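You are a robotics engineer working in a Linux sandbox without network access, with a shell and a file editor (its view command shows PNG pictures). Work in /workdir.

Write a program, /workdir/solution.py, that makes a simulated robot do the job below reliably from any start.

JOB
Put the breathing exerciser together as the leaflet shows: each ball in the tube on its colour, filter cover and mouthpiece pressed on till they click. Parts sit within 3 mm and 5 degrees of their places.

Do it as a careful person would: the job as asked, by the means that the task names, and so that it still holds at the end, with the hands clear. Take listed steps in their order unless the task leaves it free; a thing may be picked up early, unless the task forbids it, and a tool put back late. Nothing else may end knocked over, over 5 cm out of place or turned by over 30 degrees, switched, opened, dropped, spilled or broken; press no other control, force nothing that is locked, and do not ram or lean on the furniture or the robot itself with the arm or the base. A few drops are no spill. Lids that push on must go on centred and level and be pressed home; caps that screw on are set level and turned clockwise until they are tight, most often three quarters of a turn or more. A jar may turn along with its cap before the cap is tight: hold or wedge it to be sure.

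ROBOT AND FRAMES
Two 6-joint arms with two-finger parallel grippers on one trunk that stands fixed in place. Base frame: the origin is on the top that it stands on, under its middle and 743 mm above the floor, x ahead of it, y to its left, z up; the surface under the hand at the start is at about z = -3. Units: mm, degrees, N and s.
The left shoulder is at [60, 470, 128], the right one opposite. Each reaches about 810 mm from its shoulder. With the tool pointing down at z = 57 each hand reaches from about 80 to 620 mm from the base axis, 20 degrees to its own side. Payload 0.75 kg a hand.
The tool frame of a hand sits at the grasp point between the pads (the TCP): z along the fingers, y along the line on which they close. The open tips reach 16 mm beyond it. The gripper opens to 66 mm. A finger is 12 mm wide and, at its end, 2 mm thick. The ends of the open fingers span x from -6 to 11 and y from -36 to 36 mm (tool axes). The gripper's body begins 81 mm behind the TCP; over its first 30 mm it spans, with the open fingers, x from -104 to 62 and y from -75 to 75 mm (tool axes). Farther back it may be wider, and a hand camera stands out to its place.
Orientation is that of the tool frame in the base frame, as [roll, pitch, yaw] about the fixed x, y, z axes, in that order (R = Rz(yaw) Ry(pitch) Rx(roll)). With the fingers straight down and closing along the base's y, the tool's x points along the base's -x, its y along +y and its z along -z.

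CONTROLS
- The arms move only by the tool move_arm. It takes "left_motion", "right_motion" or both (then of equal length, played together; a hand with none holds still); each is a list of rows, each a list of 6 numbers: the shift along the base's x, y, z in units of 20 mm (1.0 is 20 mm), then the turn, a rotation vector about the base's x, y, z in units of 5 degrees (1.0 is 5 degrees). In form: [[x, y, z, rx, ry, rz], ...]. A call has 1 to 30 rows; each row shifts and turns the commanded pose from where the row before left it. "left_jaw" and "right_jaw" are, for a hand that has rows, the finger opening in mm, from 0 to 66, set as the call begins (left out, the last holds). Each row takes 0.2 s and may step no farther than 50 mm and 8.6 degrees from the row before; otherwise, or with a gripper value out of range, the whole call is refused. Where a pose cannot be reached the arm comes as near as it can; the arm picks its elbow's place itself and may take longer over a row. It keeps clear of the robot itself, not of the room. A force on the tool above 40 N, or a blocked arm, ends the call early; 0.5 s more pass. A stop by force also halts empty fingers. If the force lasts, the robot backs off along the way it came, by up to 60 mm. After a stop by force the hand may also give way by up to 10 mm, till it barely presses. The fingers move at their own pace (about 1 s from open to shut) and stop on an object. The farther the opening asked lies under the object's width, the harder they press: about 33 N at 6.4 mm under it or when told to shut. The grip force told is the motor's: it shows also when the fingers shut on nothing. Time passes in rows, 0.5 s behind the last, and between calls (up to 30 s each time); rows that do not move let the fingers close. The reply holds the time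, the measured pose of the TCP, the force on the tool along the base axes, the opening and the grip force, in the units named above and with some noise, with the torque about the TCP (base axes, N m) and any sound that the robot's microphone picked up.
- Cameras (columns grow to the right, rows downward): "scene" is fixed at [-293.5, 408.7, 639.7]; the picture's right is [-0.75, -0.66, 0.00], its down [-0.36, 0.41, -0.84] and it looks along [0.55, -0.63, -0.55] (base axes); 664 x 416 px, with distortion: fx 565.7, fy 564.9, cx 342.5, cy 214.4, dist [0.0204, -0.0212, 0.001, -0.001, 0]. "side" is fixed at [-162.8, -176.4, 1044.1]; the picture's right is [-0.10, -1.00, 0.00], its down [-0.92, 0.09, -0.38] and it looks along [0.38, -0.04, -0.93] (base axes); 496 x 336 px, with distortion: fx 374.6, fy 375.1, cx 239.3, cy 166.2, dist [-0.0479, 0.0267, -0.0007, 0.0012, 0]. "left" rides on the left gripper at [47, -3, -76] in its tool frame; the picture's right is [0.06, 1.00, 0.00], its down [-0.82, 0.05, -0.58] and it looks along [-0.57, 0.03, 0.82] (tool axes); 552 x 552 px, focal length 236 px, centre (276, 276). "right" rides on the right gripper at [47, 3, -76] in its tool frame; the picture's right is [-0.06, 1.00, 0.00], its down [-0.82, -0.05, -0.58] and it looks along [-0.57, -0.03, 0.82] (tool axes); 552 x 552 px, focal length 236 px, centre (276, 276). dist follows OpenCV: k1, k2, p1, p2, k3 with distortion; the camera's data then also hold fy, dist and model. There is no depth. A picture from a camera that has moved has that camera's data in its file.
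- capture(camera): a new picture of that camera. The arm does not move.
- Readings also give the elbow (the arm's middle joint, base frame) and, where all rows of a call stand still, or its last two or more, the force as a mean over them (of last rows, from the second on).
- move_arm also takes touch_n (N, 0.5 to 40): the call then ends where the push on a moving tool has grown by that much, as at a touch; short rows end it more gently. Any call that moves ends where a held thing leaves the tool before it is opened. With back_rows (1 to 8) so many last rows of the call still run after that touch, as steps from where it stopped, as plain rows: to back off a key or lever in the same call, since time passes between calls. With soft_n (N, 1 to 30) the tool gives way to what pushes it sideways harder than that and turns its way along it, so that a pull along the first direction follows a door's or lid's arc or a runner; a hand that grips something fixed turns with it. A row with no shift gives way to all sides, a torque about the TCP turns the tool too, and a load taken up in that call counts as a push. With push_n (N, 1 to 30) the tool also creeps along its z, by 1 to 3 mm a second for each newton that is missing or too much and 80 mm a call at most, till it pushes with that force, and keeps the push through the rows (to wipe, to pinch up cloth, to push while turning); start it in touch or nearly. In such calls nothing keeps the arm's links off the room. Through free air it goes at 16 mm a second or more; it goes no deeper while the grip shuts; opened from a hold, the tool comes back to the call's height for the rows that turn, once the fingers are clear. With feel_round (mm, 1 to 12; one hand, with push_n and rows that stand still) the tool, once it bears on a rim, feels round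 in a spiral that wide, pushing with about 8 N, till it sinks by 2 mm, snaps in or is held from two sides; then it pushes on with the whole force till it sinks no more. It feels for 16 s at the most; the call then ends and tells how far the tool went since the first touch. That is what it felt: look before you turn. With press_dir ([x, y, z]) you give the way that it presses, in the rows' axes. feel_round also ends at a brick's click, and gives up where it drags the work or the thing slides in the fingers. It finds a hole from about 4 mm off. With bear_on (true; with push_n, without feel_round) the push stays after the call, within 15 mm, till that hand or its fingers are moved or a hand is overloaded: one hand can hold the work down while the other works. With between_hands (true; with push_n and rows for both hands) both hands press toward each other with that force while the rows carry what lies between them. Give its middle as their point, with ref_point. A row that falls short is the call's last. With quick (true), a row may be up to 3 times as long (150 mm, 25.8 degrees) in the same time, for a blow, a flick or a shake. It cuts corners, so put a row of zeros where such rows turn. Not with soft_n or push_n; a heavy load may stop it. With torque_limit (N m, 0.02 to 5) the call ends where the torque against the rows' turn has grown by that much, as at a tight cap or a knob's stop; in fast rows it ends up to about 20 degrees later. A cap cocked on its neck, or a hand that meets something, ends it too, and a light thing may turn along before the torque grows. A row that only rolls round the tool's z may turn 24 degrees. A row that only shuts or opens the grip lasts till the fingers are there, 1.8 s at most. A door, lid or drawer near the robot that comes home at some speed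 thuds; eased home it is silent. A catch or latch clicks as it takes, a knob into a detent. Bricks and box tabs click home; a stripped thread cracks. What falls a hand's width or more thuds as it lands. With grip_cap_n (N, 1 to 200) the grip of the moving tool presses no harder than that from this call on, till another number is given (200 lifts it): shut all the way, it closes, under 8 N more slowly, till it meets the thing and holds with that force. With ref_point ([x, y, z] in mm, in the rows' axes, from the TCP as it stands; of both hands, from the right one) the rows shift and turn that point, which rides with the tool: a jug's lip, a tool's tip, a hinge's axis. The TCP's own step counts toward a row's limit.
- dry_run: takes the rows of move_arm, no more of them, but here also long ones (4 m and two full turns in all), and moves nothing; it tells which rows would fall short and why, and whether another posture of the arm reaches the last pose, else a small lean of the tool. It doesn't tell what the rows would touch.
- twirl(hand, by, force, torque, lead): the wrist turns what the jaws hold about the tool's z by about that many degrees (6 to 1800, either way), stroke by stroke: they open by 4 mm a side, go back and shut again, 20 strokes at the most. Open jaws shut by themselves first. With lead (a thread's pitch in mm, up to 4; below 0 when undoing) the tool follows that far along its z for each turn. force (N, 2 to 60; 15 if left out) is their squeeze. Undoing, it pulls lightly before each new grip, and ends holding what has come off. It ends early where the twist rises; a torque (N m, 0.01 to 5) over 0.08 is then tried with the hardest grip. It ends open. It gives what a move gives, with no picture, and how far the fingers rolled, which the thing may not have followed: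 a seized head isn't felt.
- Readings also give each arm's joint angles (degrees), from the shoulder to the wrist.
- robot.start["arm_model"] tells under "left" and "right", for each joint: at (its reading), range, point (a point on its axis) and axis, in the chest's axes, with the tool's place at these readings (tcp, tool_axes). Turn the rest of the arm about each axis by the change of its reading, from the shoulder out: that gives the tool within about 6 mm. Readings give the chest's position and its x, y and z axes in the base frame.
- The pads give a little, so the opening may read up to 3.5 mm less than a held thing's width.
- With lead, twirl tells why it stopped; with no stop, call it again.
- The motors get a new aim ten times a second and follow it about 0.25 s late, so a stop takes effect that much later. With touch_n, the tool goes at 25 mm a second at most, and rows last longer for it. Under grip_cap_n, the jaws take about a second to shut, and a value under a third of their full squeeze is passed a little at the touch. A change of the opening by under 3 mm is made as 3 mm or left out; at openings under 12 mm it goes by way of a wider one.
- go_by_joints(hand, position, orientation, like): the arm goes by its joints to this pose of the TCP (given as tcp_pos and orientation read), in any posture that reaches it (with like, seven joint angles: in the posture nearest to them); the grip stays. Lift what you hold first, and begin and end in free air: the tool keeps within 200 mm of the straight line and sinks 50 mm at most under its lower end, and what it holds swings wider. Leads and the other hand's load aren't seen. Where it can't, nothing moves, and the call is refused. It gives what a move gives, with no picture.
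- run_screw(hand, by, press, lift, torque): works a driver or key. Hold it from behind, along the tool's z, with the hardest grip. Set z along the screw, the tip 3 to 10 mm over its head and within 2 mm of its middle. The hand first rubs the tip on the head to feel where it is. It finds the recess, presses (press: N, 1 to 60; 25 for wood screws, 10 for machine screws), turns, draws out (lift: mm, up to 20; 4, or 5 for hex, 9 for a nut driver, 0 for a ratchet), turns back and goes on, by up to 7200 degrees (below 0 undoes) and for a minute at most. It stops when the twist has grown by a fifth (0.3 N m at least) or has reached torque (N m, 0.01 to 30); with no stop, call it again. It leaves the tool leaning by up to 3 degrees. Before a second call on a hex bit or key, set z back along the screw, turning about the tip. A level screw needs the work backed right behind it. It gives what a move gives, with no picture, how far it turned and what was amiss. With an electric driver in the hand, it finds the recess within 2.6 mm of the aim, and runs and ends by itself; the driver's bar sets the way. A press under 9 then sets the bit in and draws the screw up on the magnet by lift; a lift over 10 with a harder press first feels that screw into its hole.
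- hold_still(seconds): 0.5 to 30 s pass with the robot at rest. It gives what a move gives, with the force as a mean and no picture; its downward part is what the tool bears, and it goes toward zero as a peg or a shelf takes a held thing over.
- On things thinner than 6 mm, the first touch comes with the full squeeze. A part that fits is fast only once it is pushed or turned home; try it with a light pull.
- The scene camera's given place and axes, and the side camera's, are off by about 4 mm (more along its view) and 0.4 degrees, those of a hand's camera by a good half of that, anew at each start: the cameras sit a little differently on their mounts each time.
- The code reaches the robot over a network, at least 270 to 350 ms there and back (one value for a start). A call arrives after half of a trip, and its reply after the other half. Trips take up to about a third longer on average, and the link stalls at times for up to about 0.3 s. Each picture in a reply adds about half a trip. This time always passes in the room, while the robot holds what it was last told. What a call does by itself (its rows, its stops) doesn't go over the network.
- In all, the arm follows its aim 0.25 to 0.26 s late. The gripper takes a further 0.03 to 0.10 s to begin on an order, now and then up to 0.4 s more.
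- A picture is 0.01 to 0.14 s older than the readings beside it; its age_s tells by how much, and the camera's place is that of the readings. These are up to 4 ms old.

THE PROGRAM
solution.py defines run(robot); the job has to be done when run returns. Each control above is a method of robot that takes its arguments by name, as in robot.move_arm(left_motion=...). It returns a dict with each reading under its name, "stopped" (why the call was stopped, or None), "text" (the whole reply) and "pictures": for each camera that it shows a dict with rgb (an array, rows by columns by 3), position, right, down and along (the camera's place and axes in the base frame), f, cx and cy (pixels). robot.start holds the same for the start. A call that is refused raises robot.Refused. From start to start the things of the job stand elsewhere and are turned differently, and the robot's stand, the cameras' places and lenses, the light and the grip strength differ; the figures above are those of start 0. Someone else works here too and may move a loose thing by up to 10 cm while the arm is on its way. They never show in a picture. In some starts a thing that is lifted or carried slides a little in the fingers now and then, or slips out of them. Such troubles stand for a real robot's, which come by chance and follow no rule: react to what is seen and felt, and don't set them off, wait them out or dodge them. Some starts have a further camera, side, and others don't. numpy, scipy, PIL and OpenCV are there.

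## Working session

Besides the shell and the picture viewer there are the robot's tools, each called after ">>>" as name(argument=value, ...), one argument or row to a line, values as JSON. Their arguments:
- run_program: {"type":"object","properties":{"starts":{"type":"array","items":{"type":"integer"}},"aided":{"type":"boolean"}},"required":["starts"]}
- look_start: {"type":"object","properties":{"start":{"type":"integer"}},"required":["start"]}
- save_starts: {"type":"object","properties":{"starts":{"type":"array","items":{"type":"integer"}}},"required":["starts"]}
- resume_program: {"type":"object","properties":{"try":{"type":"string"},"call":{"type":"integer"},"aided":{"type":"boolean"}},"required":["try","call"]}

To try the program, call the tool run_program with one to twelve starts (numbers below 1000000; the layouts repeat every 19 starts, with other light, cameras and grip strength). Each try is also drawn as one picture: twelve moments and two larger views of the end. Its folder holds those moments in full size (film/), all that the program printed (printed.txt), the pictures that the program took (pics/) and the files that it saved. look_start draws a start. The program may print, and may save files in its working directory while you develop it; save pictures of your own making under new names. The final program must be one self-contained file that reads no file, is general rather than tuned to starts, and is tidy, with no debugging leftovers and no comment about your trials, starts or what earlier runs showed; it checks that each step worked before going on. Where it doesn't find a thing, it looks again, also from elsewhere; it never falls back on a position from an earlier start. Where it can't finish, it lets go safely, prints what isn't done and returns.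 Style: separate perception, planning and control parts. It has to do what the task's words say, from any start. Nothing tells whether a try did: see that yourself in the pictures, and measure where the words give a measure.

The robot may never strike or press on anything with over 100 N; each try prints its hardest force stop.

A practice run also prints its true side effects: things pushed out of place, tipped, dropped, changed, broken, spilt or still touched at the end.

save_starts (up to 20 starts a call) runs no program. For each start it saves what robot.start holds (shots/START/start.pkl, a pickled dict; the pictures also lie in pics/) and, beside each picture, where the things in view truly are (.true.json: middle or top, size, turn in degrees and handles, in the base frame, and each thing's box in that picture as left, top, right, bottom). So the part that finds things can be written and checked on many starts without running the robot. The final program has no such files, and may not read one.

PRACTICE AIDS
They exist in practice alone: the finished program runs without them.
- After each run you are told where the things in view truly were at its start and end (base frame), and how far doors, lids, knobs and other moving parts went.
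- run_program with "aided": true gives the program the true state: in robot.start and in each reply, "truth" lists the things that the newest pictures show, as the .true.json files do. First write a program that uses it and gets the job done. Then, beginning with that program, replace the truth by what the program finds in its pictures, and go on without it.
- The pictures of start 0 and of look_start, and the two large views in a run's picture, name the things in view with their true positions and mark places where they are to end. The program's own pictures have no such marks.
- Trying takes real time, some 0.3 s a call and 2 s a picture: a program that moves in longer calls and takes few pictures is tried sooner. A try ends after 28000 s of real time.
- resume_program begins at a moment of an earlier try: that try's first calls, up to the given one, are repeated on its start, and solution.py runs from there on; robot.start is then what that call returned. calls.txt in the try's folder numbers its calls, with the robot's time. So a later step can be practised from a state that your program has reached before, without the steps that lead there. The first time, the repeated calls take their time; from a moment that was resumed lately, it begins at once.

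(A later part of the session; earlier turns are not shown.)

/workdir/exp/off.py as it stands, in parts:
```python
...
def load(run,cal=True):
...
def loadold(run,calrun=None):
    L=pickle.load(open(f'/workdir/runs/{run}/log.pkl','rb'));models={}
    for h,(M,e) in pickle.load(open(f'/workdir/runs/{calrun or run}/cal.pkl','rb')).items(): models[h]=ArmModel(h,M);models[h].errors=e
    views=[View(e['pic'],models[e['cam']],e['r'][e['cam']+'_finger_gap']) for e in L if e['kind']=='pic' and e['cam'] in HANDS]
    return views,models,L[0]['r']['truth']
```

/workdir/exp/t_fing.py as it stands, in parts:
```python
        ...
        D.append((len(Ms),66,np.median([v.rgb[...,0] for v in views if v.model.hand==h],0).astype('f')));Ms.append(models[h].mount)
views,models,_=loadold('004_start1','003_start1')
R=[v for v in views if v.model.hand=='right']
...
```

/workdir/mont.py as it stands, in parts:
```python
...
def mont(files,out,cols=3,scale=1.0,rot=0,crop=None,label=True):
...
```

```bash
cd /workdir && cat src/d_views.py src/e_calibration.py src/j_control.py
```

```text
# ======================================================================================
# Perception: pictures
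# ======================================================================================

# Corners of the finger on the tool's +y side, with the gripper shut.
FINGER = np.vstack([grid((-1.5, 9), (0, 1), (16,)), grid((-24, 22), (4, 26), (-34,)),
                    grid((-26, 29), (4, 27), (-46,)), grid((-21, 24), (5, 27), (-72,))])
# The outline of that finger's end, as its camera sees it.
FINGERTIP = np.array([(12.7, 9.33, -4), (8.83, 0, 16), (-1.44, 0, 16), (-7.8, 1.5, -4)])


class View:
    """A picture from a hand's camera, with the joint readings at which it was taken."""

    def __init__(self, picture, model, gap):
        self.rgb, self.model, self.gap = np.ascontiguousarray(picture["rgb"]), model, gap
        self.lens = np.array([[picture["f"], 0, picture["cx"] - 0.5],
                              [0, picture["f"], picture["cy"] - 0.5], [0, 0, 1]])
        self.joints = nominal_joints(model.hand, picture_pose(picture) @ inverse(model.nominal_mount))
        self.locate()

    def locate(self):
        self.pose = self.model.camera(self.joints)

    def pixels(self, local):
        """Where points that are given in the camera's own frame show."""
        return local[..., :2] / np.maximum(local[..., Z:], 1) * self.lens[0, 0] + self.lens[:2, 2]

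    def project(self, points):
        return self.pixels(apply(inverse(self.pose), points))

    @cached_property
    def clear(self):
        """1 where the picture isn't covered by the hand's own fingers."""
        clear = np.zeros(self.rgb.shape[:2], np.uint8)
        clear[2:-24, 2:-2] = 1
        for side in (-1, 1):
            corners = (FINGER + [0, self.gap / 2, 0]) * [1, side, 1]
            outline = self.pixels(apply(inverse(self.model.mount), corners))
            cv2.fillConvexPoly(clear, cv2.convexHull(outline.round().astype(np.int32)), 0)
        return cv2.erode(clear, np.ones((3, 3)))


def picture_pose(picture):
    axes = np.array([picture["right"], picture["down"], picture["along"]]).T
    return make_pose(Rotation.from_matrix(axes).as_matrix(), picture["position"])


def sample(image, pixels):
    """The image at pixel positions (n, m, 2); zero outside it."""
    return cv2.remap(image, pixels.astype(np.float32), None, cv2.INTER_LINEAR)


# ======================================================================================
# Perception: calibrating the arms from their own pictures
# ======================================================================================

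def locate_mount(views):
    """Sets where one hand's camera sits, from where its open fingertips show."""
    view, model = views[0], views[0].model
    picture = np.percentile([v.rgb[..., 0] for v in views], 65, axis=0).astype(np.float32)
    lines = [((FINGERTIP + [0, view.gap / 2, 0]) * [1, side, 1])[::side] for side in (-1, 1)]
    ends = np.array([pair for line in lines for pair in zip(line, line[1:])])
    points = np.vstack([a + (b - a) * np.linspace(0.15, 0.85, 10)[:, None] for a, b in ends])
    along = np.repeat(ends[:, 1] - ends[:, 0], 10, 0)
    for reach in (20, 10, 5, 3, 3):
        axes, local = model.mount[:3, :3], apply(inverse(model.mount), points)
        planes = np.cross(local, along @ axes)
        planes /= norm(planes[:, :2])[:, None]
        offsets = np.arange(-reach, reach, 0.25)
        lanes = view.pixels(local)[:, None] + planes[:, None, :2] * offsets[:, None]
        miss = offsets[ndimage.gaussian_filter1d(sample(picture, lanes), 3, order=1).argmax(1)]
        weight = 1 / (1 + (3 * miss / reach) ** 2)
        slopes = -planes @ axes.T * view.lens[0, 0] / local[:, Z:]
        model.errors[6, :3] += np.linalg.lstsq(slopes * weight[:, None], miss * weight)[0]


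def detect_features(view):
    sift = cv2.SIFT_create(2000, contrastThreshold=0.012, enable_precise_upscale=True)
    grey = cv2.cvtColor(view.rgb, cv2.COLOR_RGB2GRAY)
    clear = cv2.erode(view.clear, np.ones((9, 9)))
    spots, codes = sift.detectAndCompute(grey, clear)
    if codes is None:
        return np.zeros((0, 3)), np.zeros((0, 128), np.float32)
    return (np.array([(*spot.pt, spot.size) for spot in spots]),
            np.sqrt(codes / (codes.sum(1, keepdims=True) + 1e-6)))


def match_features(first, second, lens):
    """Index pairs of features that are each other's clear best and fit one camera motion."""
    none = np.zeros((0, 2), int)
    if min(len(first[0]), len(second[0])) < 20:
        return none
    likeness = first[1] @ second[1].T
    mine, best, best_back = np.arange(len(likeness)), likeness.argmax(1), likeness.argmax(0)
    top = likeness[mine, best]
    likeness[mine, best] = 0
    pairs = np.c_[mine, best][(best_back[best] == mine) & (1 - top < 0.62 * (1 - likeness.max(1)))]
    if len(pairs) < 16:
        return none
    _, fits = cv2.findEssentialMat(first[0][pairs[:, 0], :2], second[0][pairs[:, 1], :2], lens,
                                   cv2.USAC_FAST, 0.99, 1.0)
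    return none if fits is None or fits.sum() < 14 else pairs[fits[:, 0] > 0]


def feature_tracks(views):
    """For each sighting of a point that shows in several views: view, point, pixel and size."""
    features = [detect_features(view) for view in views]
    first = np.cumsum([0] + [len(spots) for spots, _ in features])
    links = np.vstack([match_features(features[i], features[j], views[i].lens) + first[[i, j]]
                       for i, j in itertools.combinations(range(len(views)), 2)])
    graph = sparse.coo_matrix((np.ones(len(links)), links.T), (first[-1], first[-1]))
    point = connected_components(graph, directed=False)[1]
    view = np.repeat(np.arange(len(views)), np.diff(first))
    _, group, count = np.unique(point * len(views) + view, return_inverse=True, return_counts=True)
    keep = count[group] == 1
    keep &= np.bincount(point, keep)[point] >= 3
    spots = np.vstack([spots for spots, _ in features])[keep]
    return view[keep], np.unique(point[keep], return_inverse=True)[1], spots[:, :2], spots[:, 2]


def sum_by(index, values):
    total = np.zeros((index.max() + 1,) + values.shape[1:])
    np.add.at(total, index, values)
    return total


def block_rows(blocks, columns, count):
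    """A sparse matrix with one block in each block row, in the given block column."""
    shape = (blocks.shape[0] * blocks.shape[1], count * blocks.shape[2])
    return sparse.bsr_matrix((blocks, columns, np.arange(len(blocks) + 1)), shape).tocsr()


class Calibration:
    """Bundle adjustment of both arms' errors and of the points that their cameras saw."""

    MIDDLE = np.array([300.0, 0.0, 250.0])

    def __init__(self, views, models):
        self.views, self.models = views, models
        self.view, self.point, self.pixel, size = feature_tracks(views)
        self.blur = np.maximum(1, size / 4)
        lenses = np.array([view.lens for view in views])[self.view]
        self.focal = lenses[:, 0, :1]
        self.slope = (self.pixel - lenses[:, :2, 2]) / self.focal
        spread = np.tile([1.0] * 3 + [0.4 * DEG] * 3, (7, 1))
        spread[range(6), 3 + np.array(JOINT_AXES)] = 3 * DEG
        spread[6] = [0.3] * 3 + [0.2 * DEG] * 3
        self.stiffness = np.tile(spread.ravel() ** -2, len(HANDS))
        self.expected = self.errors() * np.tile(np.repeat([0] * 6 + [1], 6), len(HANDS))
        self.points = self.point_spread = self.miss = None

    def errors(self):
        return np.concatenate([self.models[hand].errors.ravel() for hand in HANDS])

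    def solve(self):
        """Updates the arm models and returns the well-fixed points."""
        for step in range(26):
            if step in (0, 6, 9):
                self.triangulate(trust=0.99999 if step else 0.97)
            self.improve(tolerance=max(0.45, 20 * 0.65 ** step))
        good = np.bincount(self.point, self.miss < 1)
        return self.points[(good >= 3) & (self.point_spread < 2.5)]

    def triangulate(self, trust):
        cameras = np.array([view.pose for view in self.views])[self.view]
        rays = unit(np.einsum("nij,nj->ni", cameras[:, :3, :3],
                              np.c_[self.slope, np.ones(len(cameras))]))
        reach = cameras[:, Z, 3] / np.maximum(-rays[:, Z], 0.3)
        guess = cameras[:, :3, 3] + rays * reach[:, None]
        across = np.eye(3) - trust * rays[:, :, None] * rays[:, None, :]
        self.points = np.linalg.solve(sum_by(self.point, across),
                                      sum_by(self.point, across @ guess[..., None]))[..., 0]

    def camera_by_errors(self):
        """How each view's camera shifts and turns with each of the arms' errors."""
        result = np.zeros((len(self.views), 6, len(HANDS), 7, 6))
        for rows, view in zip(result, self.views):
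            frames = view.model.frames(view.joints)
            levers = frames[:, :3, 3] - view.pose[:3, 3]
            levers[6] = 0
            own = rows[:, HANDS.index(view.model.hand)]
            for k, axes in enumerate(frames[:, :3, :3]):
                own[:, k] = np.block([[axes, cross_matrix(levers[k]) @ axes], [0 * axes, axes]])
        return result.reshape(6 * len(self.views), -1)

    def improve(self, tolerance):
        cameras = np.array([view.pose for view in self.views])[self.view]
        back = cameras[:, :3, :3].transpose(0, 2, 1)
        sight = self.points[self.point] - cameras[:, :3, 3]
        local = (back @ sight[..., None])[..., 0]
        depth = np.maximum(local[:, Z:], 20)
        slope = local[:, :2] / depth
        miss = (slope - self.slope) * self.focal
        self.miss = norm(miss)
        weight = ((1 + (self.miss / self.blur / tolerance) ** 2) ** -0.7
                  * (local[:, Z] > 20) / (0.3 * self.blur))[:, None]
        by_point = (back[:, :2] - slope[..., None] * back[:, 2:]) * (
            self.focal * weight / depth)[..., None]
        by_camera = np.concatenate([-by_point, by_point @ cross_matrix(sight)], 2)
        distance = norm(self.points - self.MIDDLE)
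        spread = np.linalg.inv(sum_by(self.point, by_point.transpose(0, 2, 1) @ by_point)
                               + np.eye(3) / (3 * distance[:, None, None]) ** 2)
        self.point_spread = np.sqrt(np.trace(spread, axis1=1, axis2=2))

        count, residual = len(self.points), (miss * weight).ravel()
        a = block_rows(by_camera, self.view, len(self.views))
        b = block_rows(by_point, self.point, count)
        spread, mixed = block_rows(spread, np.arange(count), count), a.T @ b
        chain = self.camera_by_errors()
        normal = chain.T @ (a.T @ a - mixed @ spread @ mixed.T).toarray() @ chain
        pull = chain.T @ (a.T @ residual - mixed @ (spread @ (b.T @ residual)))
        change = -np.linalg.solve(normal + np.diag(self.stiffness),
                                  pull + self.stiffness * (self.errors() - self.expected))
        moves = -(spread @ (b.T @ residual + mixed.T @ (chain @ change))).reshape(-1, 3)
        self.points += moves * np.minimum(1, 0.3 * distance / (norm(moves) + 1e-9))[:, None]
        for hand, part in zip(HANDS, change.reshape(len(HANDS), 7, 6)):
            self.models[hand].errors += part
        for view in self.views:
            view.locate()


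# ======================================================================================
# Control
# ======================================================================================

class Setback(Exception):
    """A step didn't go as planned."""


def tool_reading(reply, hand):
    angles = Rotation.from_euler("xyz", reply[hand + "_orientation"], degrees=True)
    return make_pose(angles.as_matrix(), reply[hand + "_tcp_pos"])


class Arm:
    """Moves one arm, making up for the friction and sag of its joints."""

    ROW_UNITS = np.array([20.0] * 3 + [5 * DEG] * 3)
    # How far the command has to lead a joint before it moves.
    FRICTION = DEG * np.array([0.12, 0.65, 0.4, 0.15, 0.2, 0.15])

    def __init__(self, robot, hand):
        self.robot, self.hand, self.reply = robot, hand, robot.start
        reading = tool_reading(robot.start, hand)
        self.model = ArmModel(hand, inverse(reading) @ picture_pose(robot.start["pictures"][hand]))
        self.ideal = ArmModel(hand)
        self.joints = self.command = nominal_joints(hand, reading)
        self.bias = np.zeros(6)
        self.clicked = False

    @property
    def tool(self):
        return self.model.tool(self.joints)

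    @property
    def gap(self):
        return self.reply[self.hand + "_finger_gap"]

    @property
    def force(self):
        return np.array(self.reply[self.hand + "_wrist_force"])

    def look(self):
        picture = self.robot.capture(camera=self.hand)["pictures"][self.hand]
        view = View(picture, self.model, self.gap)
        self.joints = view.joints
        return view

    def send(self, commands, **options):
        """Plays joint commands, one to a row."""
        for first in range(0, len(commands), 30):
            chunk = commands[first:first + 30]
            poses = self.ideal.tool(np.vstack([self.command, chunk]))
            rows = step_between(poses[:-1], poses[1:]) / self.ROW_UNITS
            self.reply = self.robot.move_arm(**{self.hand + "_motion": rows.round(6).tolist()},
                                             **options)
            self.joints = nominal_joints(self.hand, tool_reading(self.reply, self.hand))
            self.clicked |= "click" in self.reply["text"].lower()
            self.command = chunk[-1]
            if self.reply["stopped"]:
                self.command = self.joints + self.bias
                raise Setback(self.reply["stopped"])

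    def follow(self, path, pace=40.0, gap=None):
        """Goes through joint positions at up to pace mm a row, starting and ending gently."""
        start = self.joints
        corners = np.vstack([start, path])
        fine = np.vstack([start] + [np.linspace(a, b, 2 + int(abs(b - a).max() / DEG))[1:]
                                    for a, b in zip(corners, corners[1:])])
        poses = self.ideal.tool(fine)
        steps = step_between(poses[:-1], poses[1:])
        rows = np.r_[0, np.cumsum(np.maximum(norm(steps[:, :3]) / pace,
                                             norm(steps[:, 3:]) / (7.5 * DEG)))]
        count = int(rows[-1] + 1.0) + (rows[-1] > 2)
        shares = np.ones(count)
        if count > 3:
            shares[[0, -1]] = 0.5
        marks = np.cumsum(shares) / shares.sum() * rows[-1]
        goals = np.array([np.interp(marks, rows, column) for column in fine.T]).T
        lead, commands = self.command - start, [self.command]
        for goal, move in zip(goals, np.diff(np.vstack([start, goals]), axis=0)):
            lead = self.lead_for(move, lead)
            commands += list(self.legal_rows(commands[-1], goal + lead))
        self.send(np.array(commands[1:]), **({} if gap is None else {self.hand + "_jaw": gap}))
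        self.learn_bias(self.joints - (goals[-2] if count > 1 else start))

    def lead_for(self, move, lead):
        """By how much the command must lead each joint for it to make the given move."""
        slack = np.maximum(self.FRICTION + np.sign(move) * (self.bias - lead), 0)
        return lead + slack * np.clip(move / (0.05 * DEG), -1, 1)

    def learn_bias(self, moved):
        lead = self.command - self.joints
        bias = np.where(abs(moved) > 0.08 * DEG, lead - self.FRICTION * np.sign(moved), self.bias)
        self.bias = np.clip(bias, lead - self.FRICTION, lead + self.FRICTION)

    def legal_rows(self, start, end):
        step = step_between(self.ideal.tool(start), self.ideal.tool(end))
        count = 1 + int(max(norm(step[:3]) / 49, norm(step[3:]) / (8.5 * DEG)))
        return np.linspace(start, end, count + 1)[1:]
```

```bash
cd /workdir && cat exp/off.py exp/rec.py exp/e5.py exp/lay.py; cat mont.py; ls start0/pics shots | head -50
```

```text
import os; os.environ.setdefault('OMP_NUM_THREADS','1')
import pickle,sys,time,glob
sys.path.insert(0,'/workdir')
from mont import mont
for _f in sorted(glob.glob('/workdir/src/*.py')): exec(compile(open(_f).read(),_f,'exec'))
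np.set_printoptions(suppress=True,linewidth=200,precision=2)
D6=np.array([1,1,1,DEG,DEG,DEG])
def load(run,cal=True):
    L=pickle.load(open(f'/workdir/runs/{run}/log.pkl','rb'));s=L[0][2]
    models={h:ArmModel(h,inverse(tool_reading(s,h))@picture_pose(s['pictures'][h])) for h in HANDS}
    f=f'/workdir/runs/{run}/cal2.pkl';pts=None
    if cal and os.path.exists(f):
        E,pts=pickle.load(open(f,'rb'))
        for h in HANDS: models[h].errors=E[h]
    views=[];last=s;tr={}
    for i,(n,k,r) in enumerate(L):
        if len(views)<=22:
            for t in r.get('truth') or []: tr[t['name'],tuple(np.round(np.array(t['centre'])/(1 if 'tube' in t['name'] else 1e4)))]=t
        if n=='capture' and k['camera'] in HANDS:
            h=k['camera'];v=View(r['pictures'][h],models[h],last[h+'_finger_gap']);v.index=i;v.truth=r.get('truth');views.append(v)
        elif n!='capture': last=r
    return views,models,list(tr.values()),pts
def loadold(run,calrun=None):
    L=pickle.load(open(f'/workdir/runs/{run}/log.pkl','rb'));models={}
    for h,(M,e) in pickle.load(open(f'/workdir/runs/{calrun or run}/cal.pkl','rb')).items(): models[h]=ArmModel(h,M);models[h].errors=e
    views=[View(e['pic'],models[e['cam']],e['r'][e['cam']+'_finger_gap']) for e in L if e['kind']=='pic' and e['cam'] in HANDS]
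    return views,models,L[0]['r']['truth']


import pickle as _pk, time as _time
class Rec:
    """dev only: records all calls"""
    def __init__(s,robot): s.robot=robot;s.start=robot.start;s.Refused=robot.Refused;s.log=[('start',{},robot.start)]
    def __getattr__(s,n):
        def f(**k):
            r=getattr(s.robot,n)(**k);s.log.append((n,k,r));return r
        return f
    def save(s): _pk.dump(s.log,open('log.pkl','wb'))
np.set_printoptions(suppress=True,linewidth=200,precision=2)
SURVEY=[(260,-470,300,0,0,0),(250,-400,170,100,20,-20),(330,-540,300,70,20,-90),(480,-470,300,130,20,10),(480,-330,300,-40,20,90),(440,-170,300,20,25,30),(320,-280,400,60,35,50),(330,-150,300,120,30,-10),(220,-170,300,-10,20,130),(240,-60,170,20,15,100),(220,-230,180,70,0,0)]
def spose(h,x,y,z,yaw,lean,az):
    s=1 if h=='right' else -1
    return shift(x,s*y,z)@turn(Z,s*az*DEG)@turn(Y,-lean*DEG)@turn(Z,s*(yaw-az)*DEG)@turn(Y,np.pi)
def run(robot):
    robot=Rec(robot);arms={h:Arm(robot,h) for h in HANDS}
    try:
        for h,a in arms.items(): a.follow([a.model.joints(spose(h,*SURVEY[0]))])
        for h,a in arms.items():
            a.look()
            for p in SURVEY[1:]:
                T=spose(h,*p);a.follow([a.model.joints(T)]);a.look();print(h,a.reply['t'],step_between(T,a.tool)[:3],a.bias/DEG)
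            if h=='left': a.follow([a.model.joints(spose(h,*SURVEY[0]))])
        if robot.start['left_tcp_pos'][0]>378:
          for p in [(300,-100,170,20,10,60),(350,20,170,70,15,60),(250,-250,170,-30,10,0)]:
            T=spose(h,*p)
            for z in (25,12,7,4,2.5,1.2,0,-1.2,-2.5,-5,-9,-14):
                G=shift(z=z)@T;a.follow([a.model.joints(G)]);print(z,step_between(G,a.tool)/[1,1,1,DEG,DEG,DEG],a.bias/DEG)
    finally: robot.save()
import json,glob,numpy as np,cv2,sys
sys.path.insert(0,'/workdir')
from mont import mont
def truth(s):
    out={}
    for f in glob.glob(f'/workdir/shots/{s}/**/*.true.json',recursive=True):
        d=json.load(open(f));d=d if isinstance(d,list) else d.get('things',d)
        for t in d: out[(t['name'],tuple(t['centre']))]=t
    return list(out.values())
if __name__=='__main__':
  ims=[]
  for s in range(19):
    T=truth(s);im=np.full((330,480,3),255,np.uint8);px=lambda x,y:(int(240-y*0.36),int(310-x*0.36))
    for y in(-470,0,470): cv2.circle(im,px(60 if y else 0,y),25,(0,0,0),1)
    for y in(-470,470): cv2.circle(im,px(60,y),int(590*.36),(220,220,220),1)
    for t in T:
        c=t['centre'];a=np.radians(t['yaw']);sz=t['size'];n=t['name']
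        col={'clear tube':(0,200,200),'red ball':(255,0,0),'yellow ball':(220,200,0),'green ball':(0,160,0),'mouthpiece':(160,0,200),'filter':(0,0,0),'filter cover':(255,120,0),'top bridge':(0,0,255),'exerciser base':(0,0,255)}.get(n,(120,120,120))
        w,l=(sz[2],sz[0]) if t['tilt']>45 else sz[:2]
        if w==l: cv2.circle(im,px(*c[:2]),int(w*.18),col,-1)
        else: cv2.polylines(im,[np.array([px(c[0]+np.cos(a)*u*w/2-np.sin(a)*v*l/2,c[1]+np.sin(a)*u*w/2+np.cos(a)*v*l/2) for u,v in((1,1),(1,-1),(-1,-1),(-1,1))])],True,col,1)
        if n=='exerciser base': cv2.circle(im,px(c[0]+77*np.cos(a),c[1]+77*np.sin(a)),5,(0,0,0),1)
    cv2.putText(im,str(s),(5,20),0,0.7,(0,0,0));cv2.rectangle(im,(0,0),(479,329),(0,0,0));ims.append(im)
    print(s,len(T),end='; ')
  mont(ims,'/workdir/tmp/b.png',4,1)
import sys
from PIL import Image, ImageDraw
def mont(files,out,cols=3,scale=1.0,rot=0,crop=None,label=True):
    ims=[]
    for f in files:
        im=Image.open(f).convert('RGB') if isinstance(f,str) else Image.fromarray(f)
        if crop: im=im.crop(crop)
        if rot: im=im.rotate(rot)
        im=im.resize((int(im.width*scale),int(im.height*scale)),Image.BICUBIC)
        if label and isinstance(f,str): ImageDraw.Draw(im).text((3,3),f.split('/')[-1],fill=(255,0,255))
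        ims.append(im)
    w=max(i.width for i in ims);h=max(i.height for i in ims)
    cols=min(cols,len(ims))
    M=Image.new('RGB',(w*cols,h*((len(ims)+cols-1)//cols)))
    for i,im in enumerate(ims): M.paste(im,((i%cols)*w,(i//cols)*h))
    M.save(out)
if __name__=='__main__':
    mont(sys.argv[4:],sys.argv[1],int(sys.argv[2]),float(sys.argv[3]))
shots:
0
1
10
11
12
13
14
15
16
17
18
19
2
3
4
5
6
7
8
9

start0/pics:
000_left.json
000_left.png
000_right.json
000_right.png
000_scene.json
000_scene.png
000_side.json
000_side.png
```

```bash
cd /workdir && python exp/lay.py >/dev/null; python - <<'E'
exec(open('exp/off.py').read())
views,models,tr,pts=load('007_start0')
mont([v.rgb for v in views],'/workdir/tmp/a.png',6,0.55)
for t in tr: print(t)
E
```

```text
{'name': 'exerciser base', 'centre': [132.0, -222.0, 10.0], 'size': [220.0, 90.0, 26.0], 'yaw': 131.0, 'tilt': 0, 'foot_top_z': [-3.0, 23.0]}
{'name': 'clear tube', 'centre': [210.0, 105.0, 47.0], 'size': [28.0, 28.0, 100.0], 'yaw': -156.0, 'tilt': 0, 'foot_top_z': [-3.0, 97.0]}
{'name': 'red ball', 'centre': [331.0, -147.0, 7.0], 'size': [20.0, 20.0, 20.0], 'yaw': -120.0, 'tilt': 41, 'foot_top_z': [-10.0, 23.0]}
{'name': 'clear tube', 'centre': [381.0, -153.0, 11.0], 'size': [28.0, 28.0, 100.0], 'yaw': 2.0, 'tilt': 90, 'foot_top_z': [-9.0, 30.0]}
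{'name': 'yellow ball', 'centre': [182.0, -21.0, 7.0], 'size': [20.0, 20.0, 20.0], 'yaw': 43.0, 'tilt': 0, 'foot_top_z': [-3.0, 17.0]}
{'name': 'clear tube', 'centre': [313.0, 77.0, 47.0], 'size': [28.0, 28.0, 100.0], 'yaw': -33.0, 'tilt': 0, 'foot_top_z': [-3.0, 97.0]}
{'name': 'green ball', 'centre': [501.0, 13.0, 7.0], 'size': [20.0, 20.0, 20.0], 'yaw': -59.0, 'tilt': 0, 'foot_top_z': [-3.0, 17.0]}
{'name': 'top bridge', 'centre': [219.0, -582.0, 8.0], 'size': [132.0, 38.0, 22.0], 'yaw': -84.0, 'tilt': 0, 'foot_top_z': [-3.0, 19.0]}
{'name': 'filter', 'centre': [274.0, -82.0, 9.0], 'size': [24.0, 24.0, 24.0], 'yaw': -135.0, 'tilt': 0, 'foot_top_z': [-3.0, 21.0]}
{'name': 'filter cover', 'centre': [304.0, -381.0, 19.0], 'size': [40.0, 40.0, 44.0], 'yaw': 62.0, 'tilt': 0, 'foot_top_z': [-3.0, 41.0]}
{'name': 'mouthpiece', 'centre': [341.0, -196.0, 10.0], 'size': [29.0, 29.0, 50.0], 'yaw': 35.0, 'tilt': 93, 'foot_top_z': [-6.0, 26.0]}
{'name': 'drying board', 'centre': [404.0, 19.0, 8.0], 'size': [200.0, 130.0, 22.0], 'yaw': -102.0, 'tilt': 0, 'foot_top_z': [-3.0, 19.0]}
{'name': 'exerciser leaflet', 'centre': [544.0, -262.0, 129.0], 'size': [420.0, 193.0, 265.0], 'yaw': -102.0, 'tilt': 0, 'foot_top_z': [-3.0, 262.0]}
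{'name': 'pot of basil', 'centre': [659.0, 262.0, 122.0], 'size': [160.0, 160.0, 250.0], 'yaw': -90.0, 'tilt': 0, 'foot_top_z': [-3.0, 247.0]}
```

View /workdir/tmp/a.png

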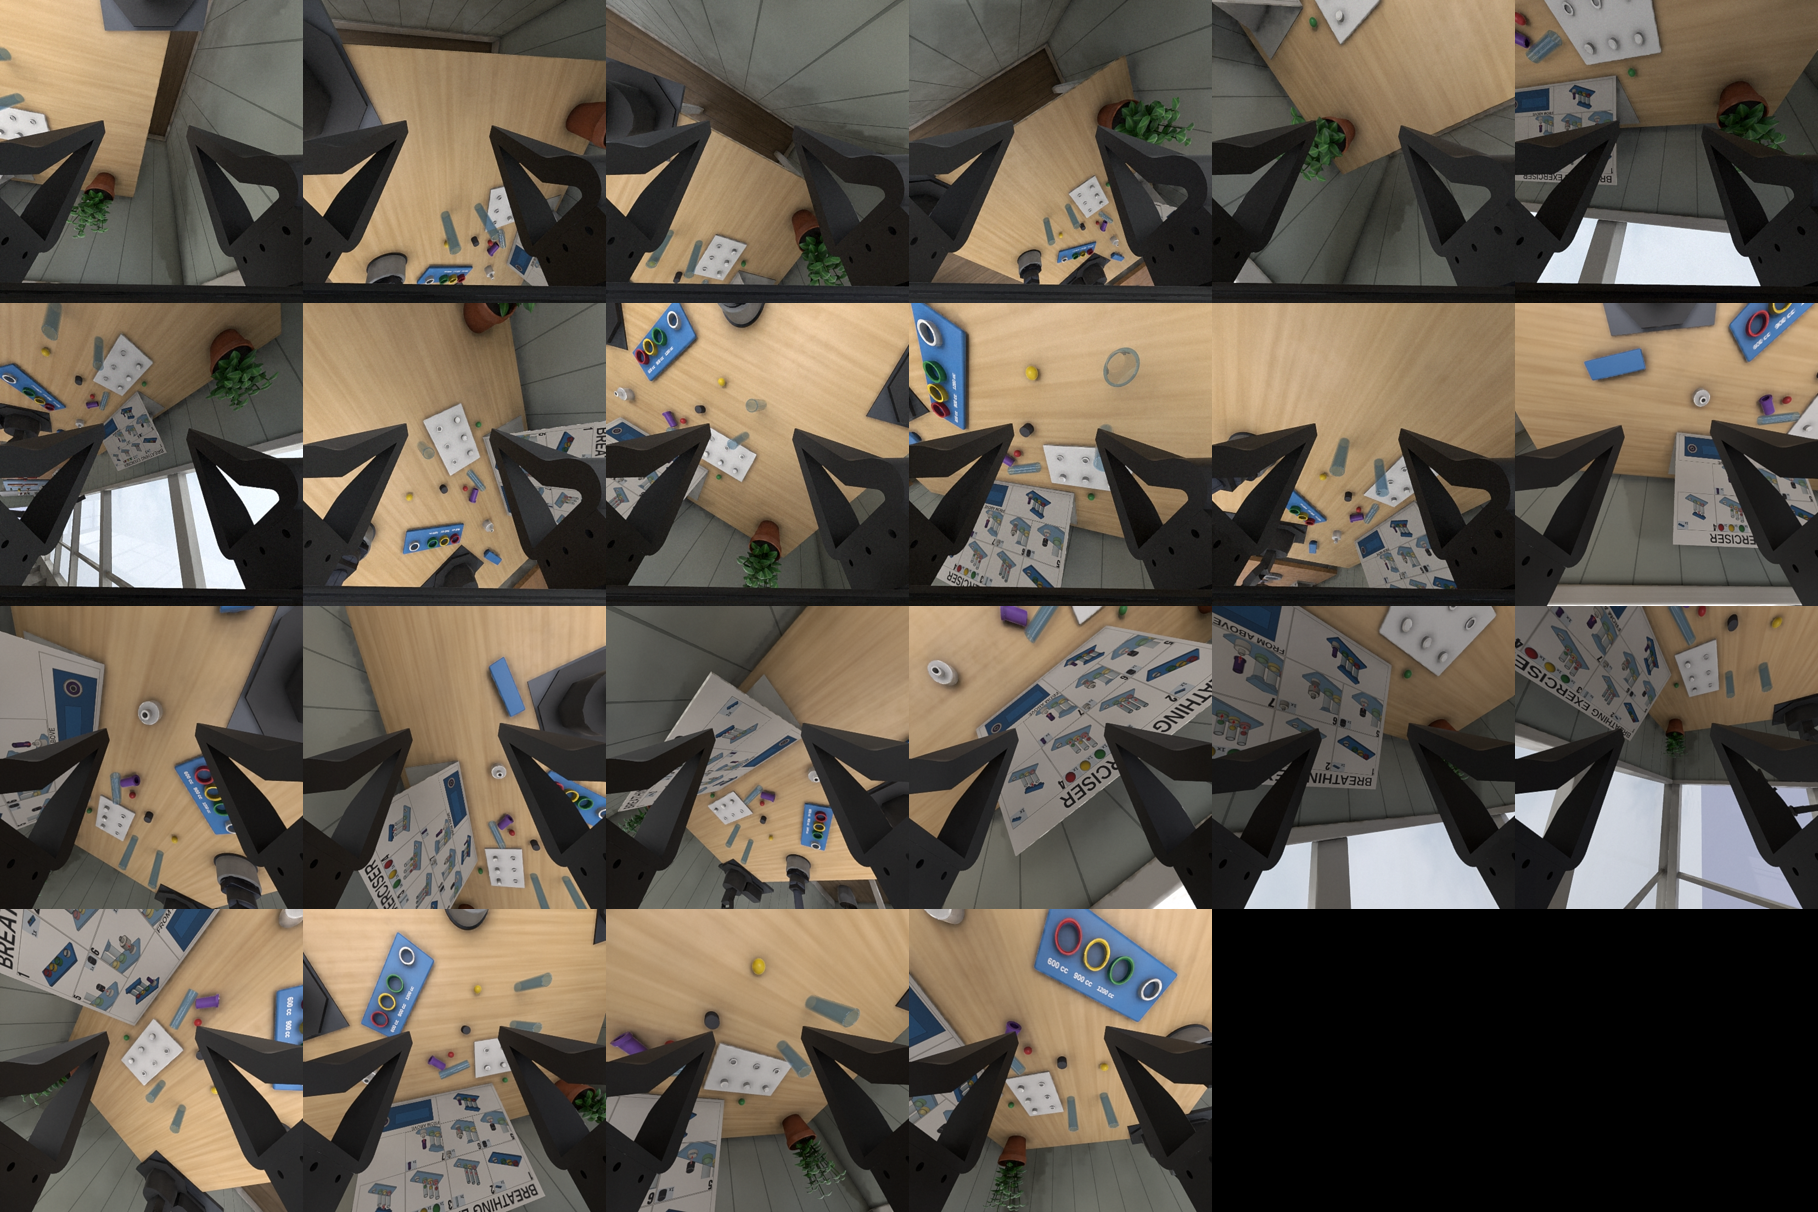

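View /workdir/tmp/b.png

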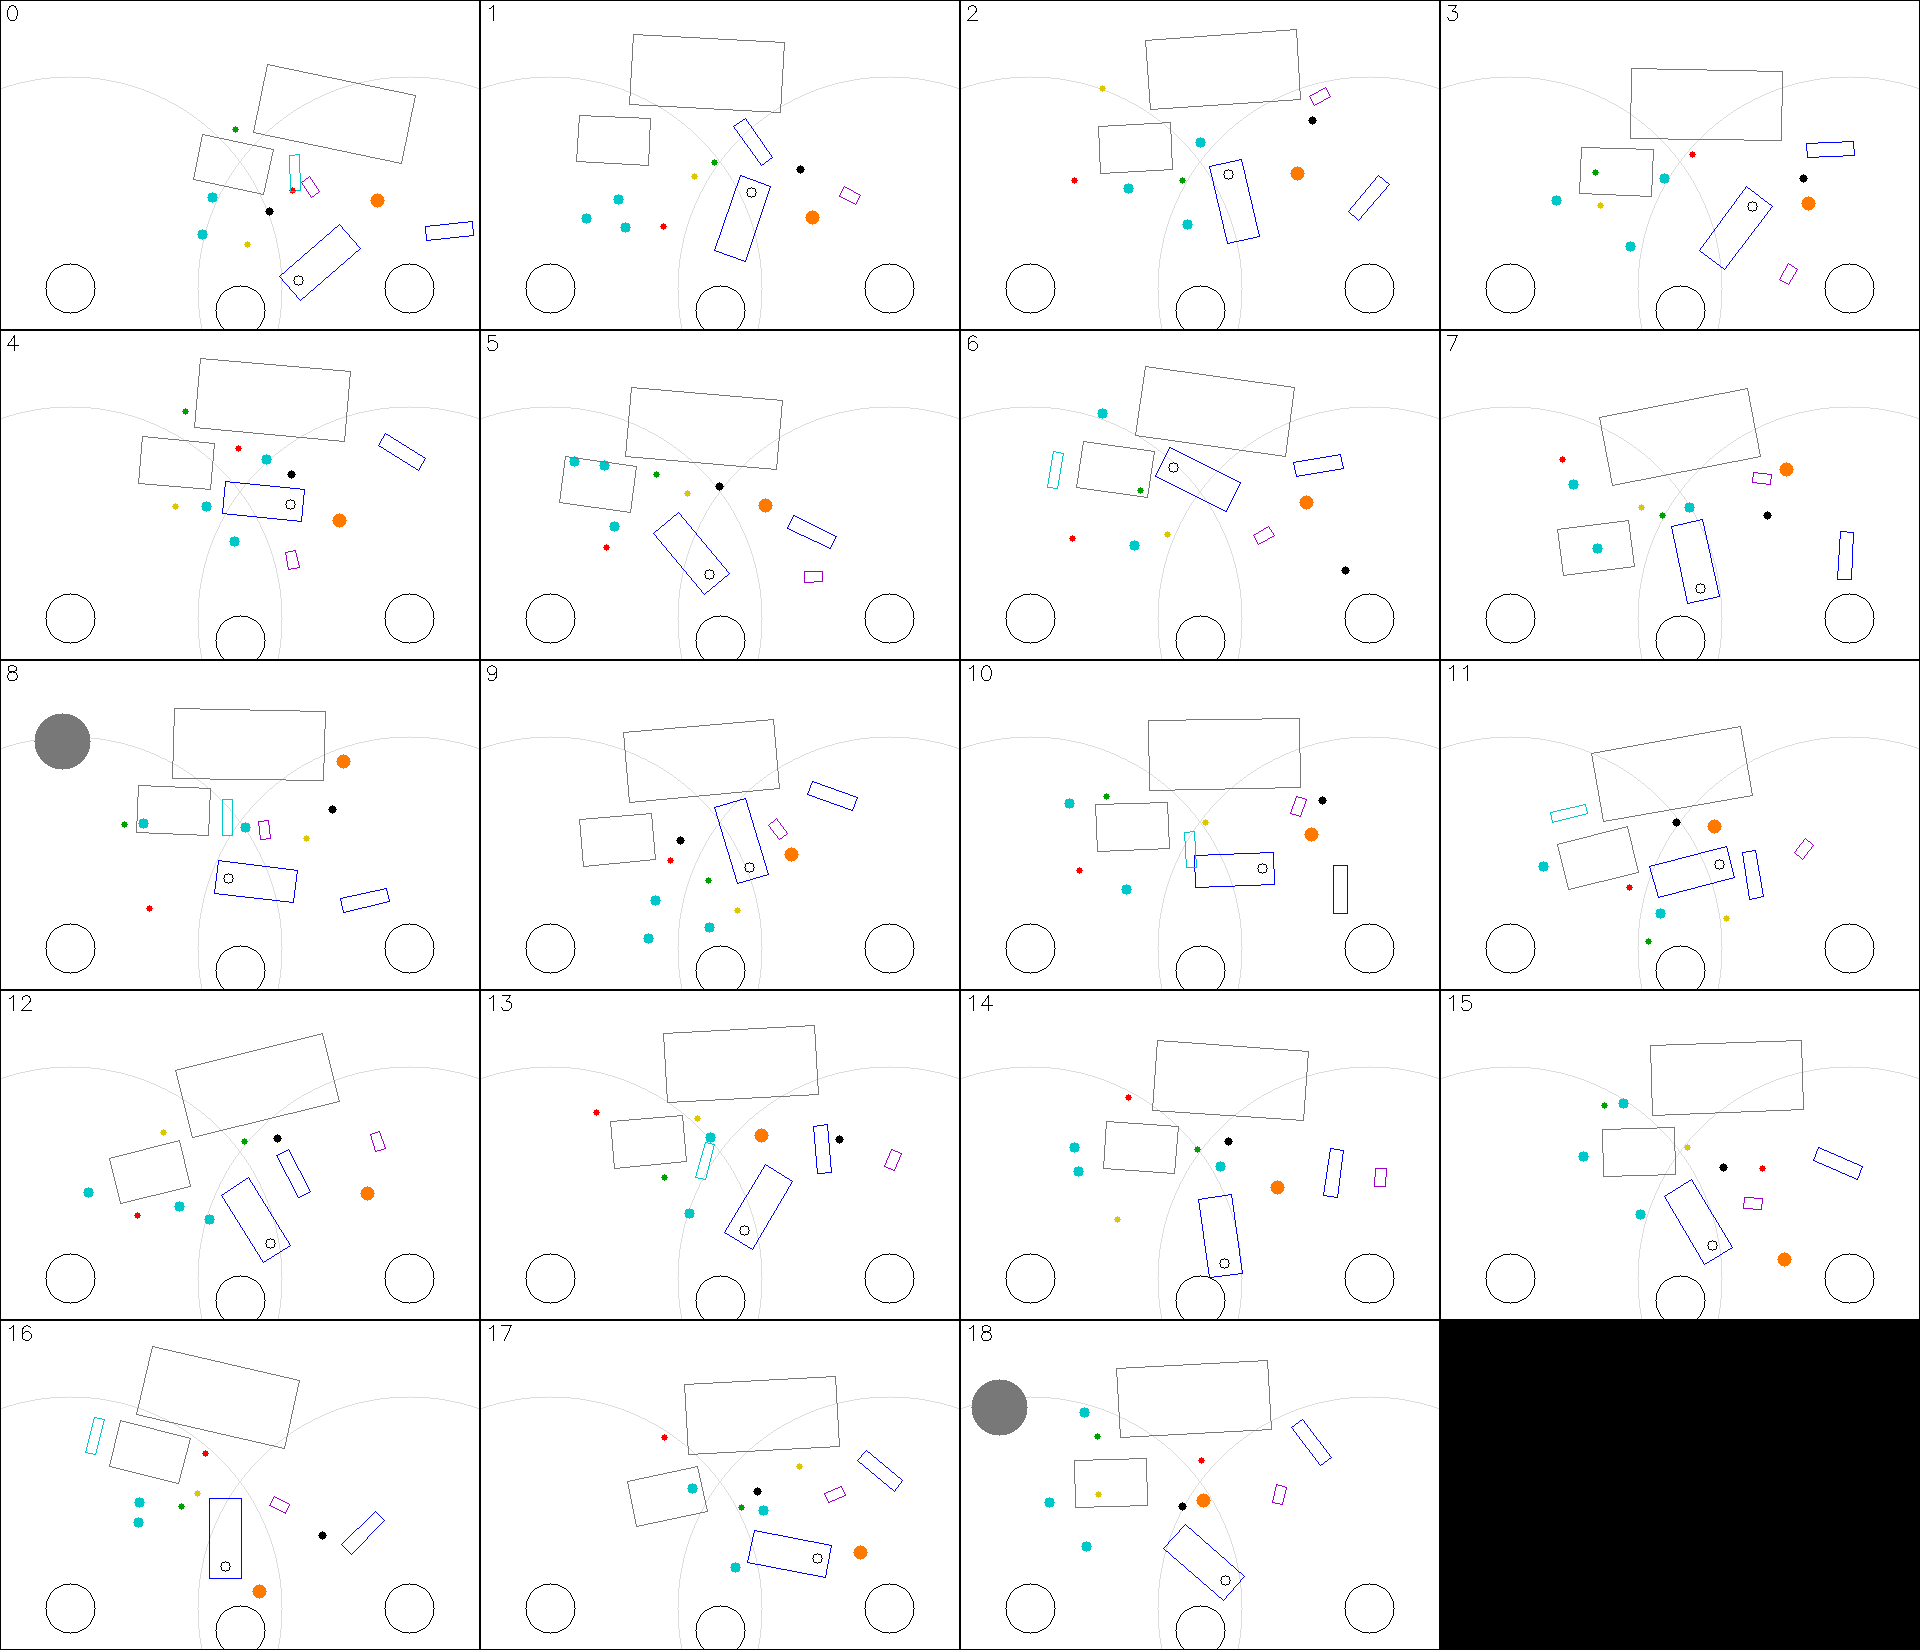

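View /workdir/start0/pics/000_scene.png

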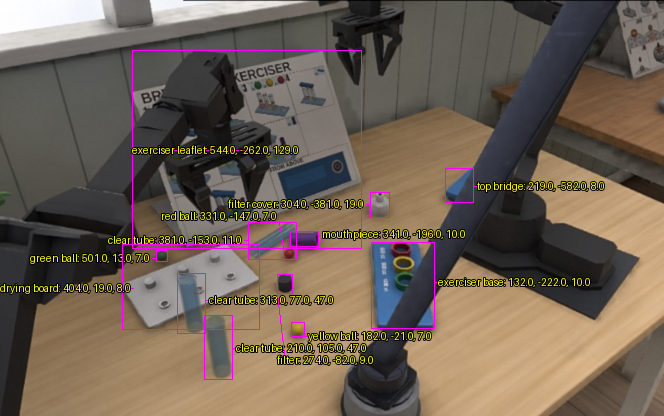

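```bash
cd /workdir && python - <<'E'
exec(open('exp/off.py').read())
views,models,tr=loadold('004_start1','003_start1')
print(len(views))
ims=[]
for i,v in enumerate(views):
    im=v.rgb.copy();cv2.putText(im,f'{i} {v.model.hand} {v.gap:.0f}',(5,40),0,1.4,(255,0,255),3);ims.append(im)
mont(ims,'/workdir/tmp/a.png',8,0.42)
for t in tr: print(t['name'],t['centre'],t['yaw'])
E
```

```text
67
exerciser base [254.0, -63.0, 11.0] -19.0
clear tube [254.0, 370.0, 48.0] -140.0
red ball [232.0, 156.0, 8.0] -46.0
clear tube [306.0, 283.0, 48.0] -60.0
yellow ball [372.0, 71.0, 8.0] 158.0
clear tube [230.0, 262.0, 48.0] 172.0
green ball [410.0, 14.0, 8.0] 54.0
top bridge [466.0, -92.0, 9.0] -145.0
filter [390.0, -223.0, 10.0] 136.0
filter cover [256.0, -257.0, 20.0] 135.0
mouthpiece [317.0, -362.0, 11.0] 61.0
drying board [471.0, 295.0, 9.0] -93.0
exerciser leaflet [657.0, 36.0, 130.0] -93.0
```

View /workdir/tmp/a.png

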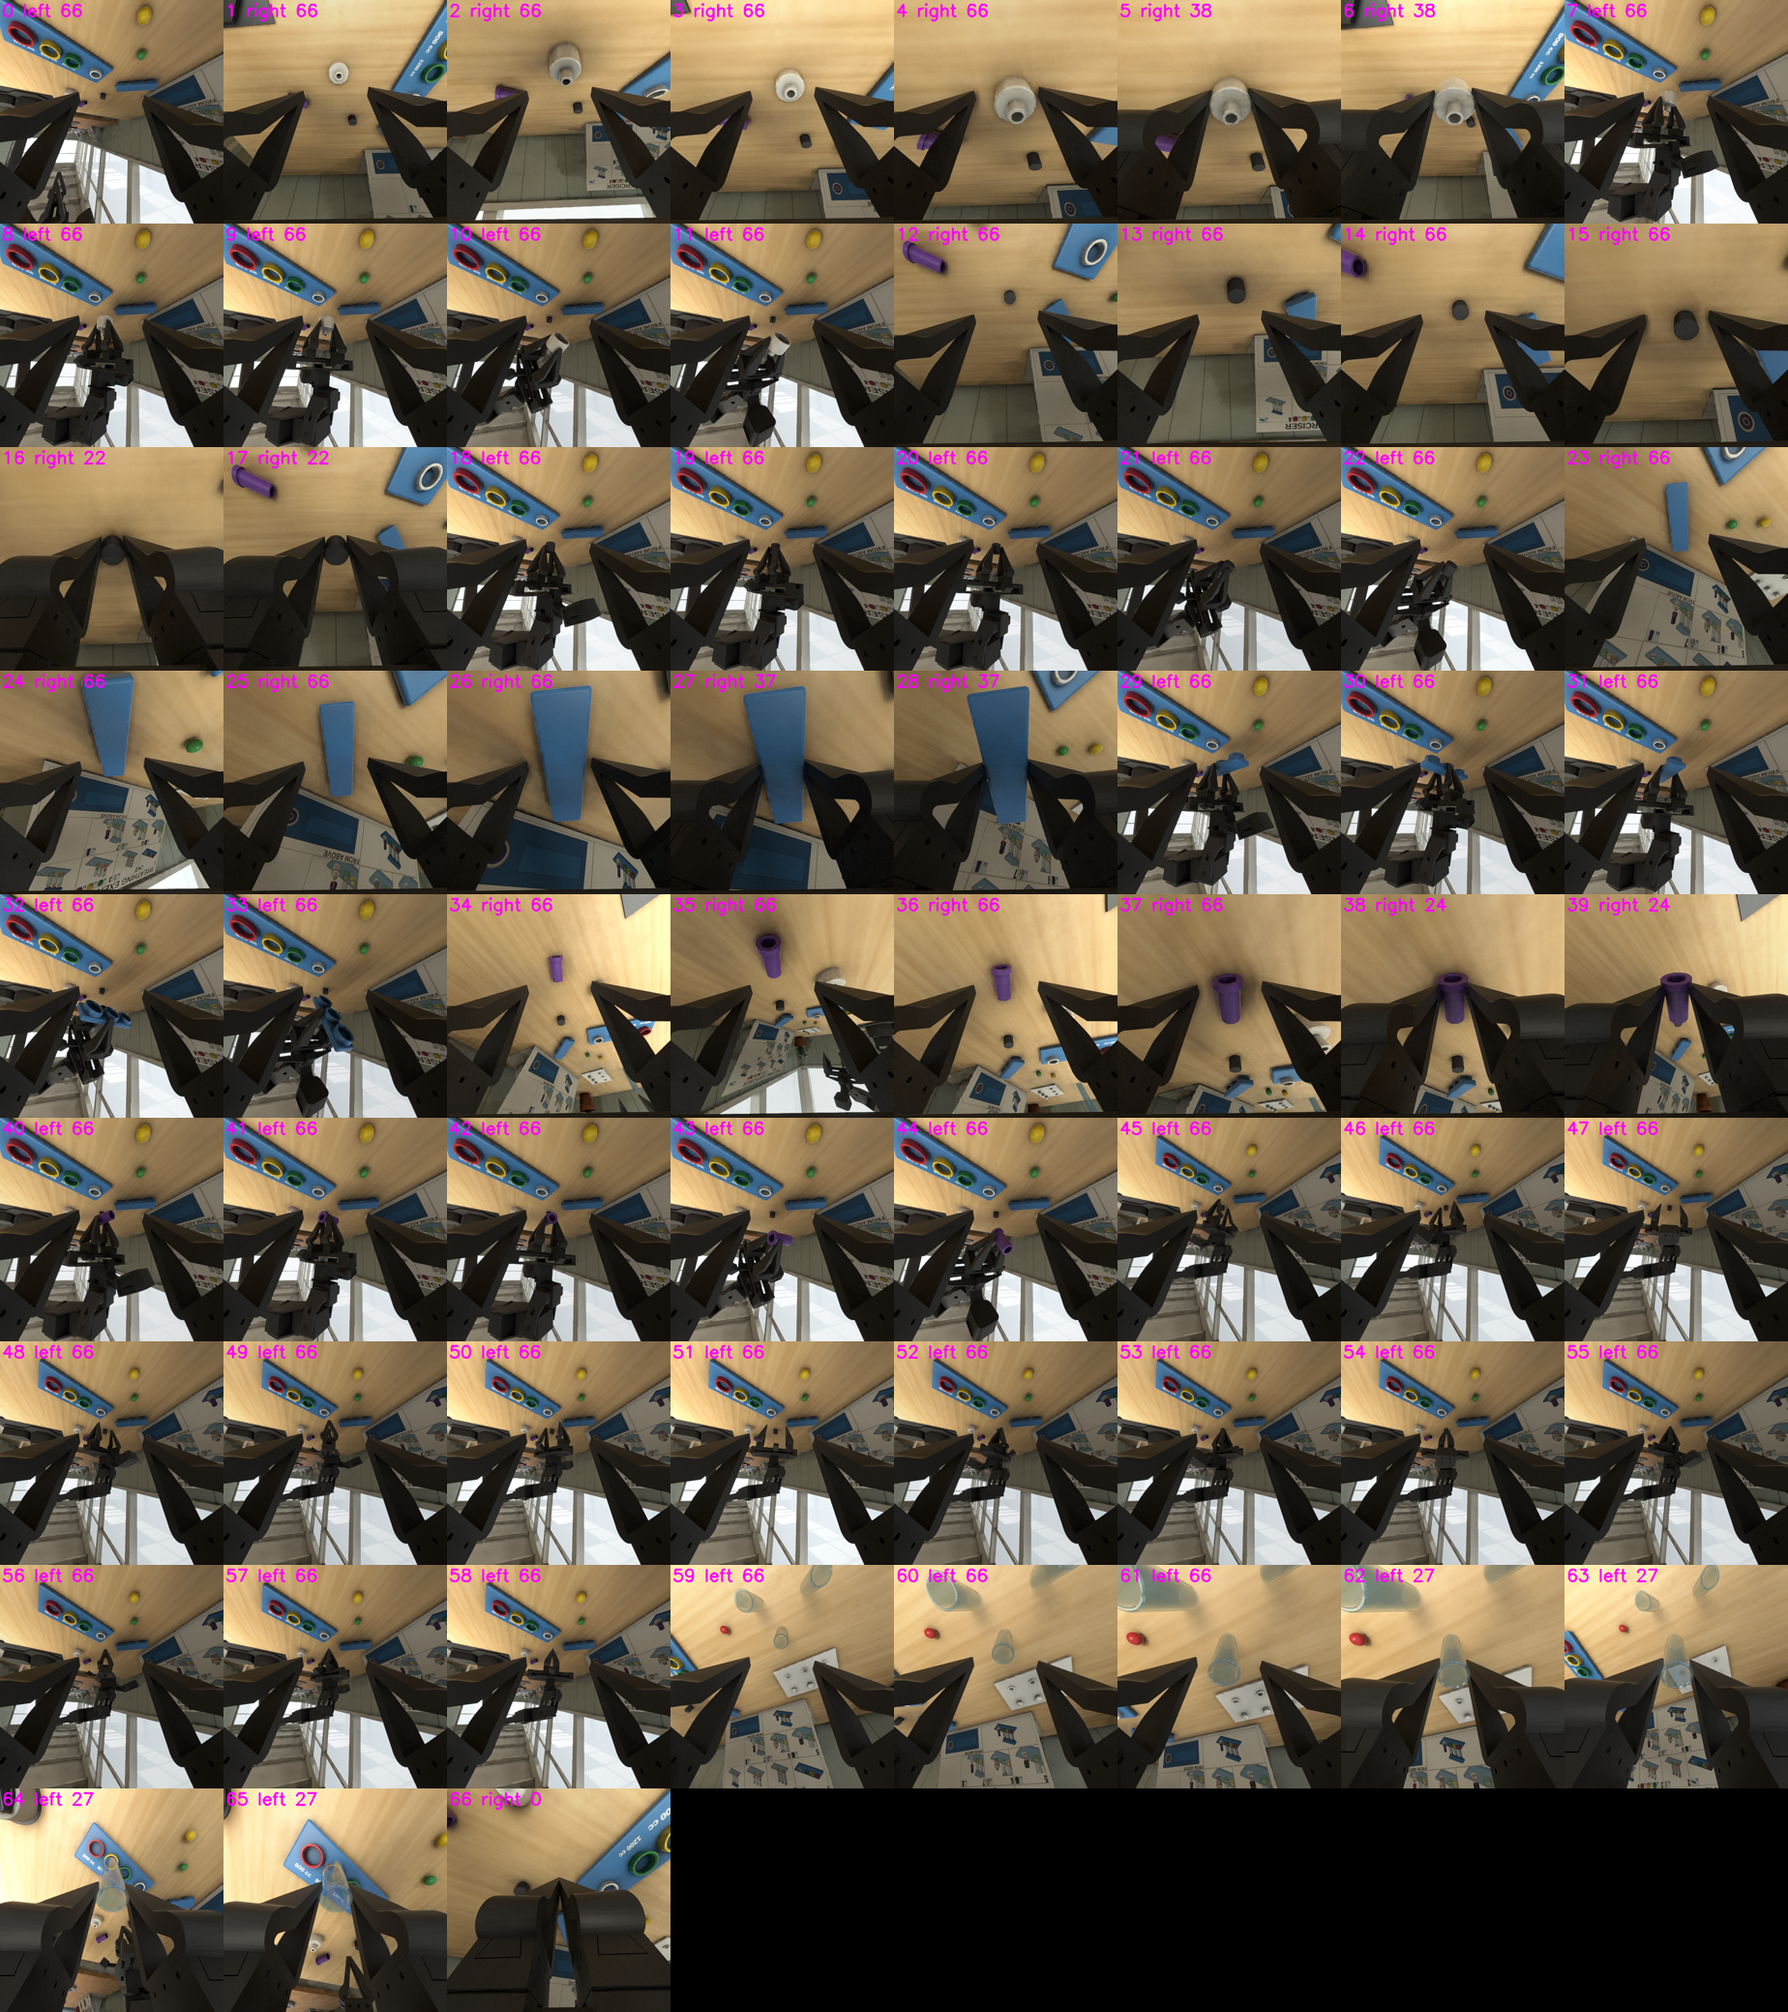

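```bash
cd /workdir && python - <<'E'
exec(open('exp/off.py').read())
views,models,tr=loadold('004_start1','003_start1')
def crop(i,cx,cy,r=90,g=1):
    im=views[i].rgb[max(cy-r,0):cy+r,max(cx-r,0):cx+r];im=(255*(im/255.)**g).astype(np.uint8)
    return cv2.resize(im,(480,480),interpolation=cv2.INTER_CUBIC)
mont([crop(4,300,250),crop(6,280,250),crop(11,315,295,40,.7),crop(17,278,250,60,.6),crop(32,260,305,70,.6),crop(33,265,320,80,.6),crop(37,272,255,80,.7),crop(39,280,260,80,.7),crop(61,265,235),crop(63,278,235),crop(65,278,235),crop(12,70,85,70,.7)],'/workdir/tmp/a.png',4,1)
E
```

```text
(no output)
```

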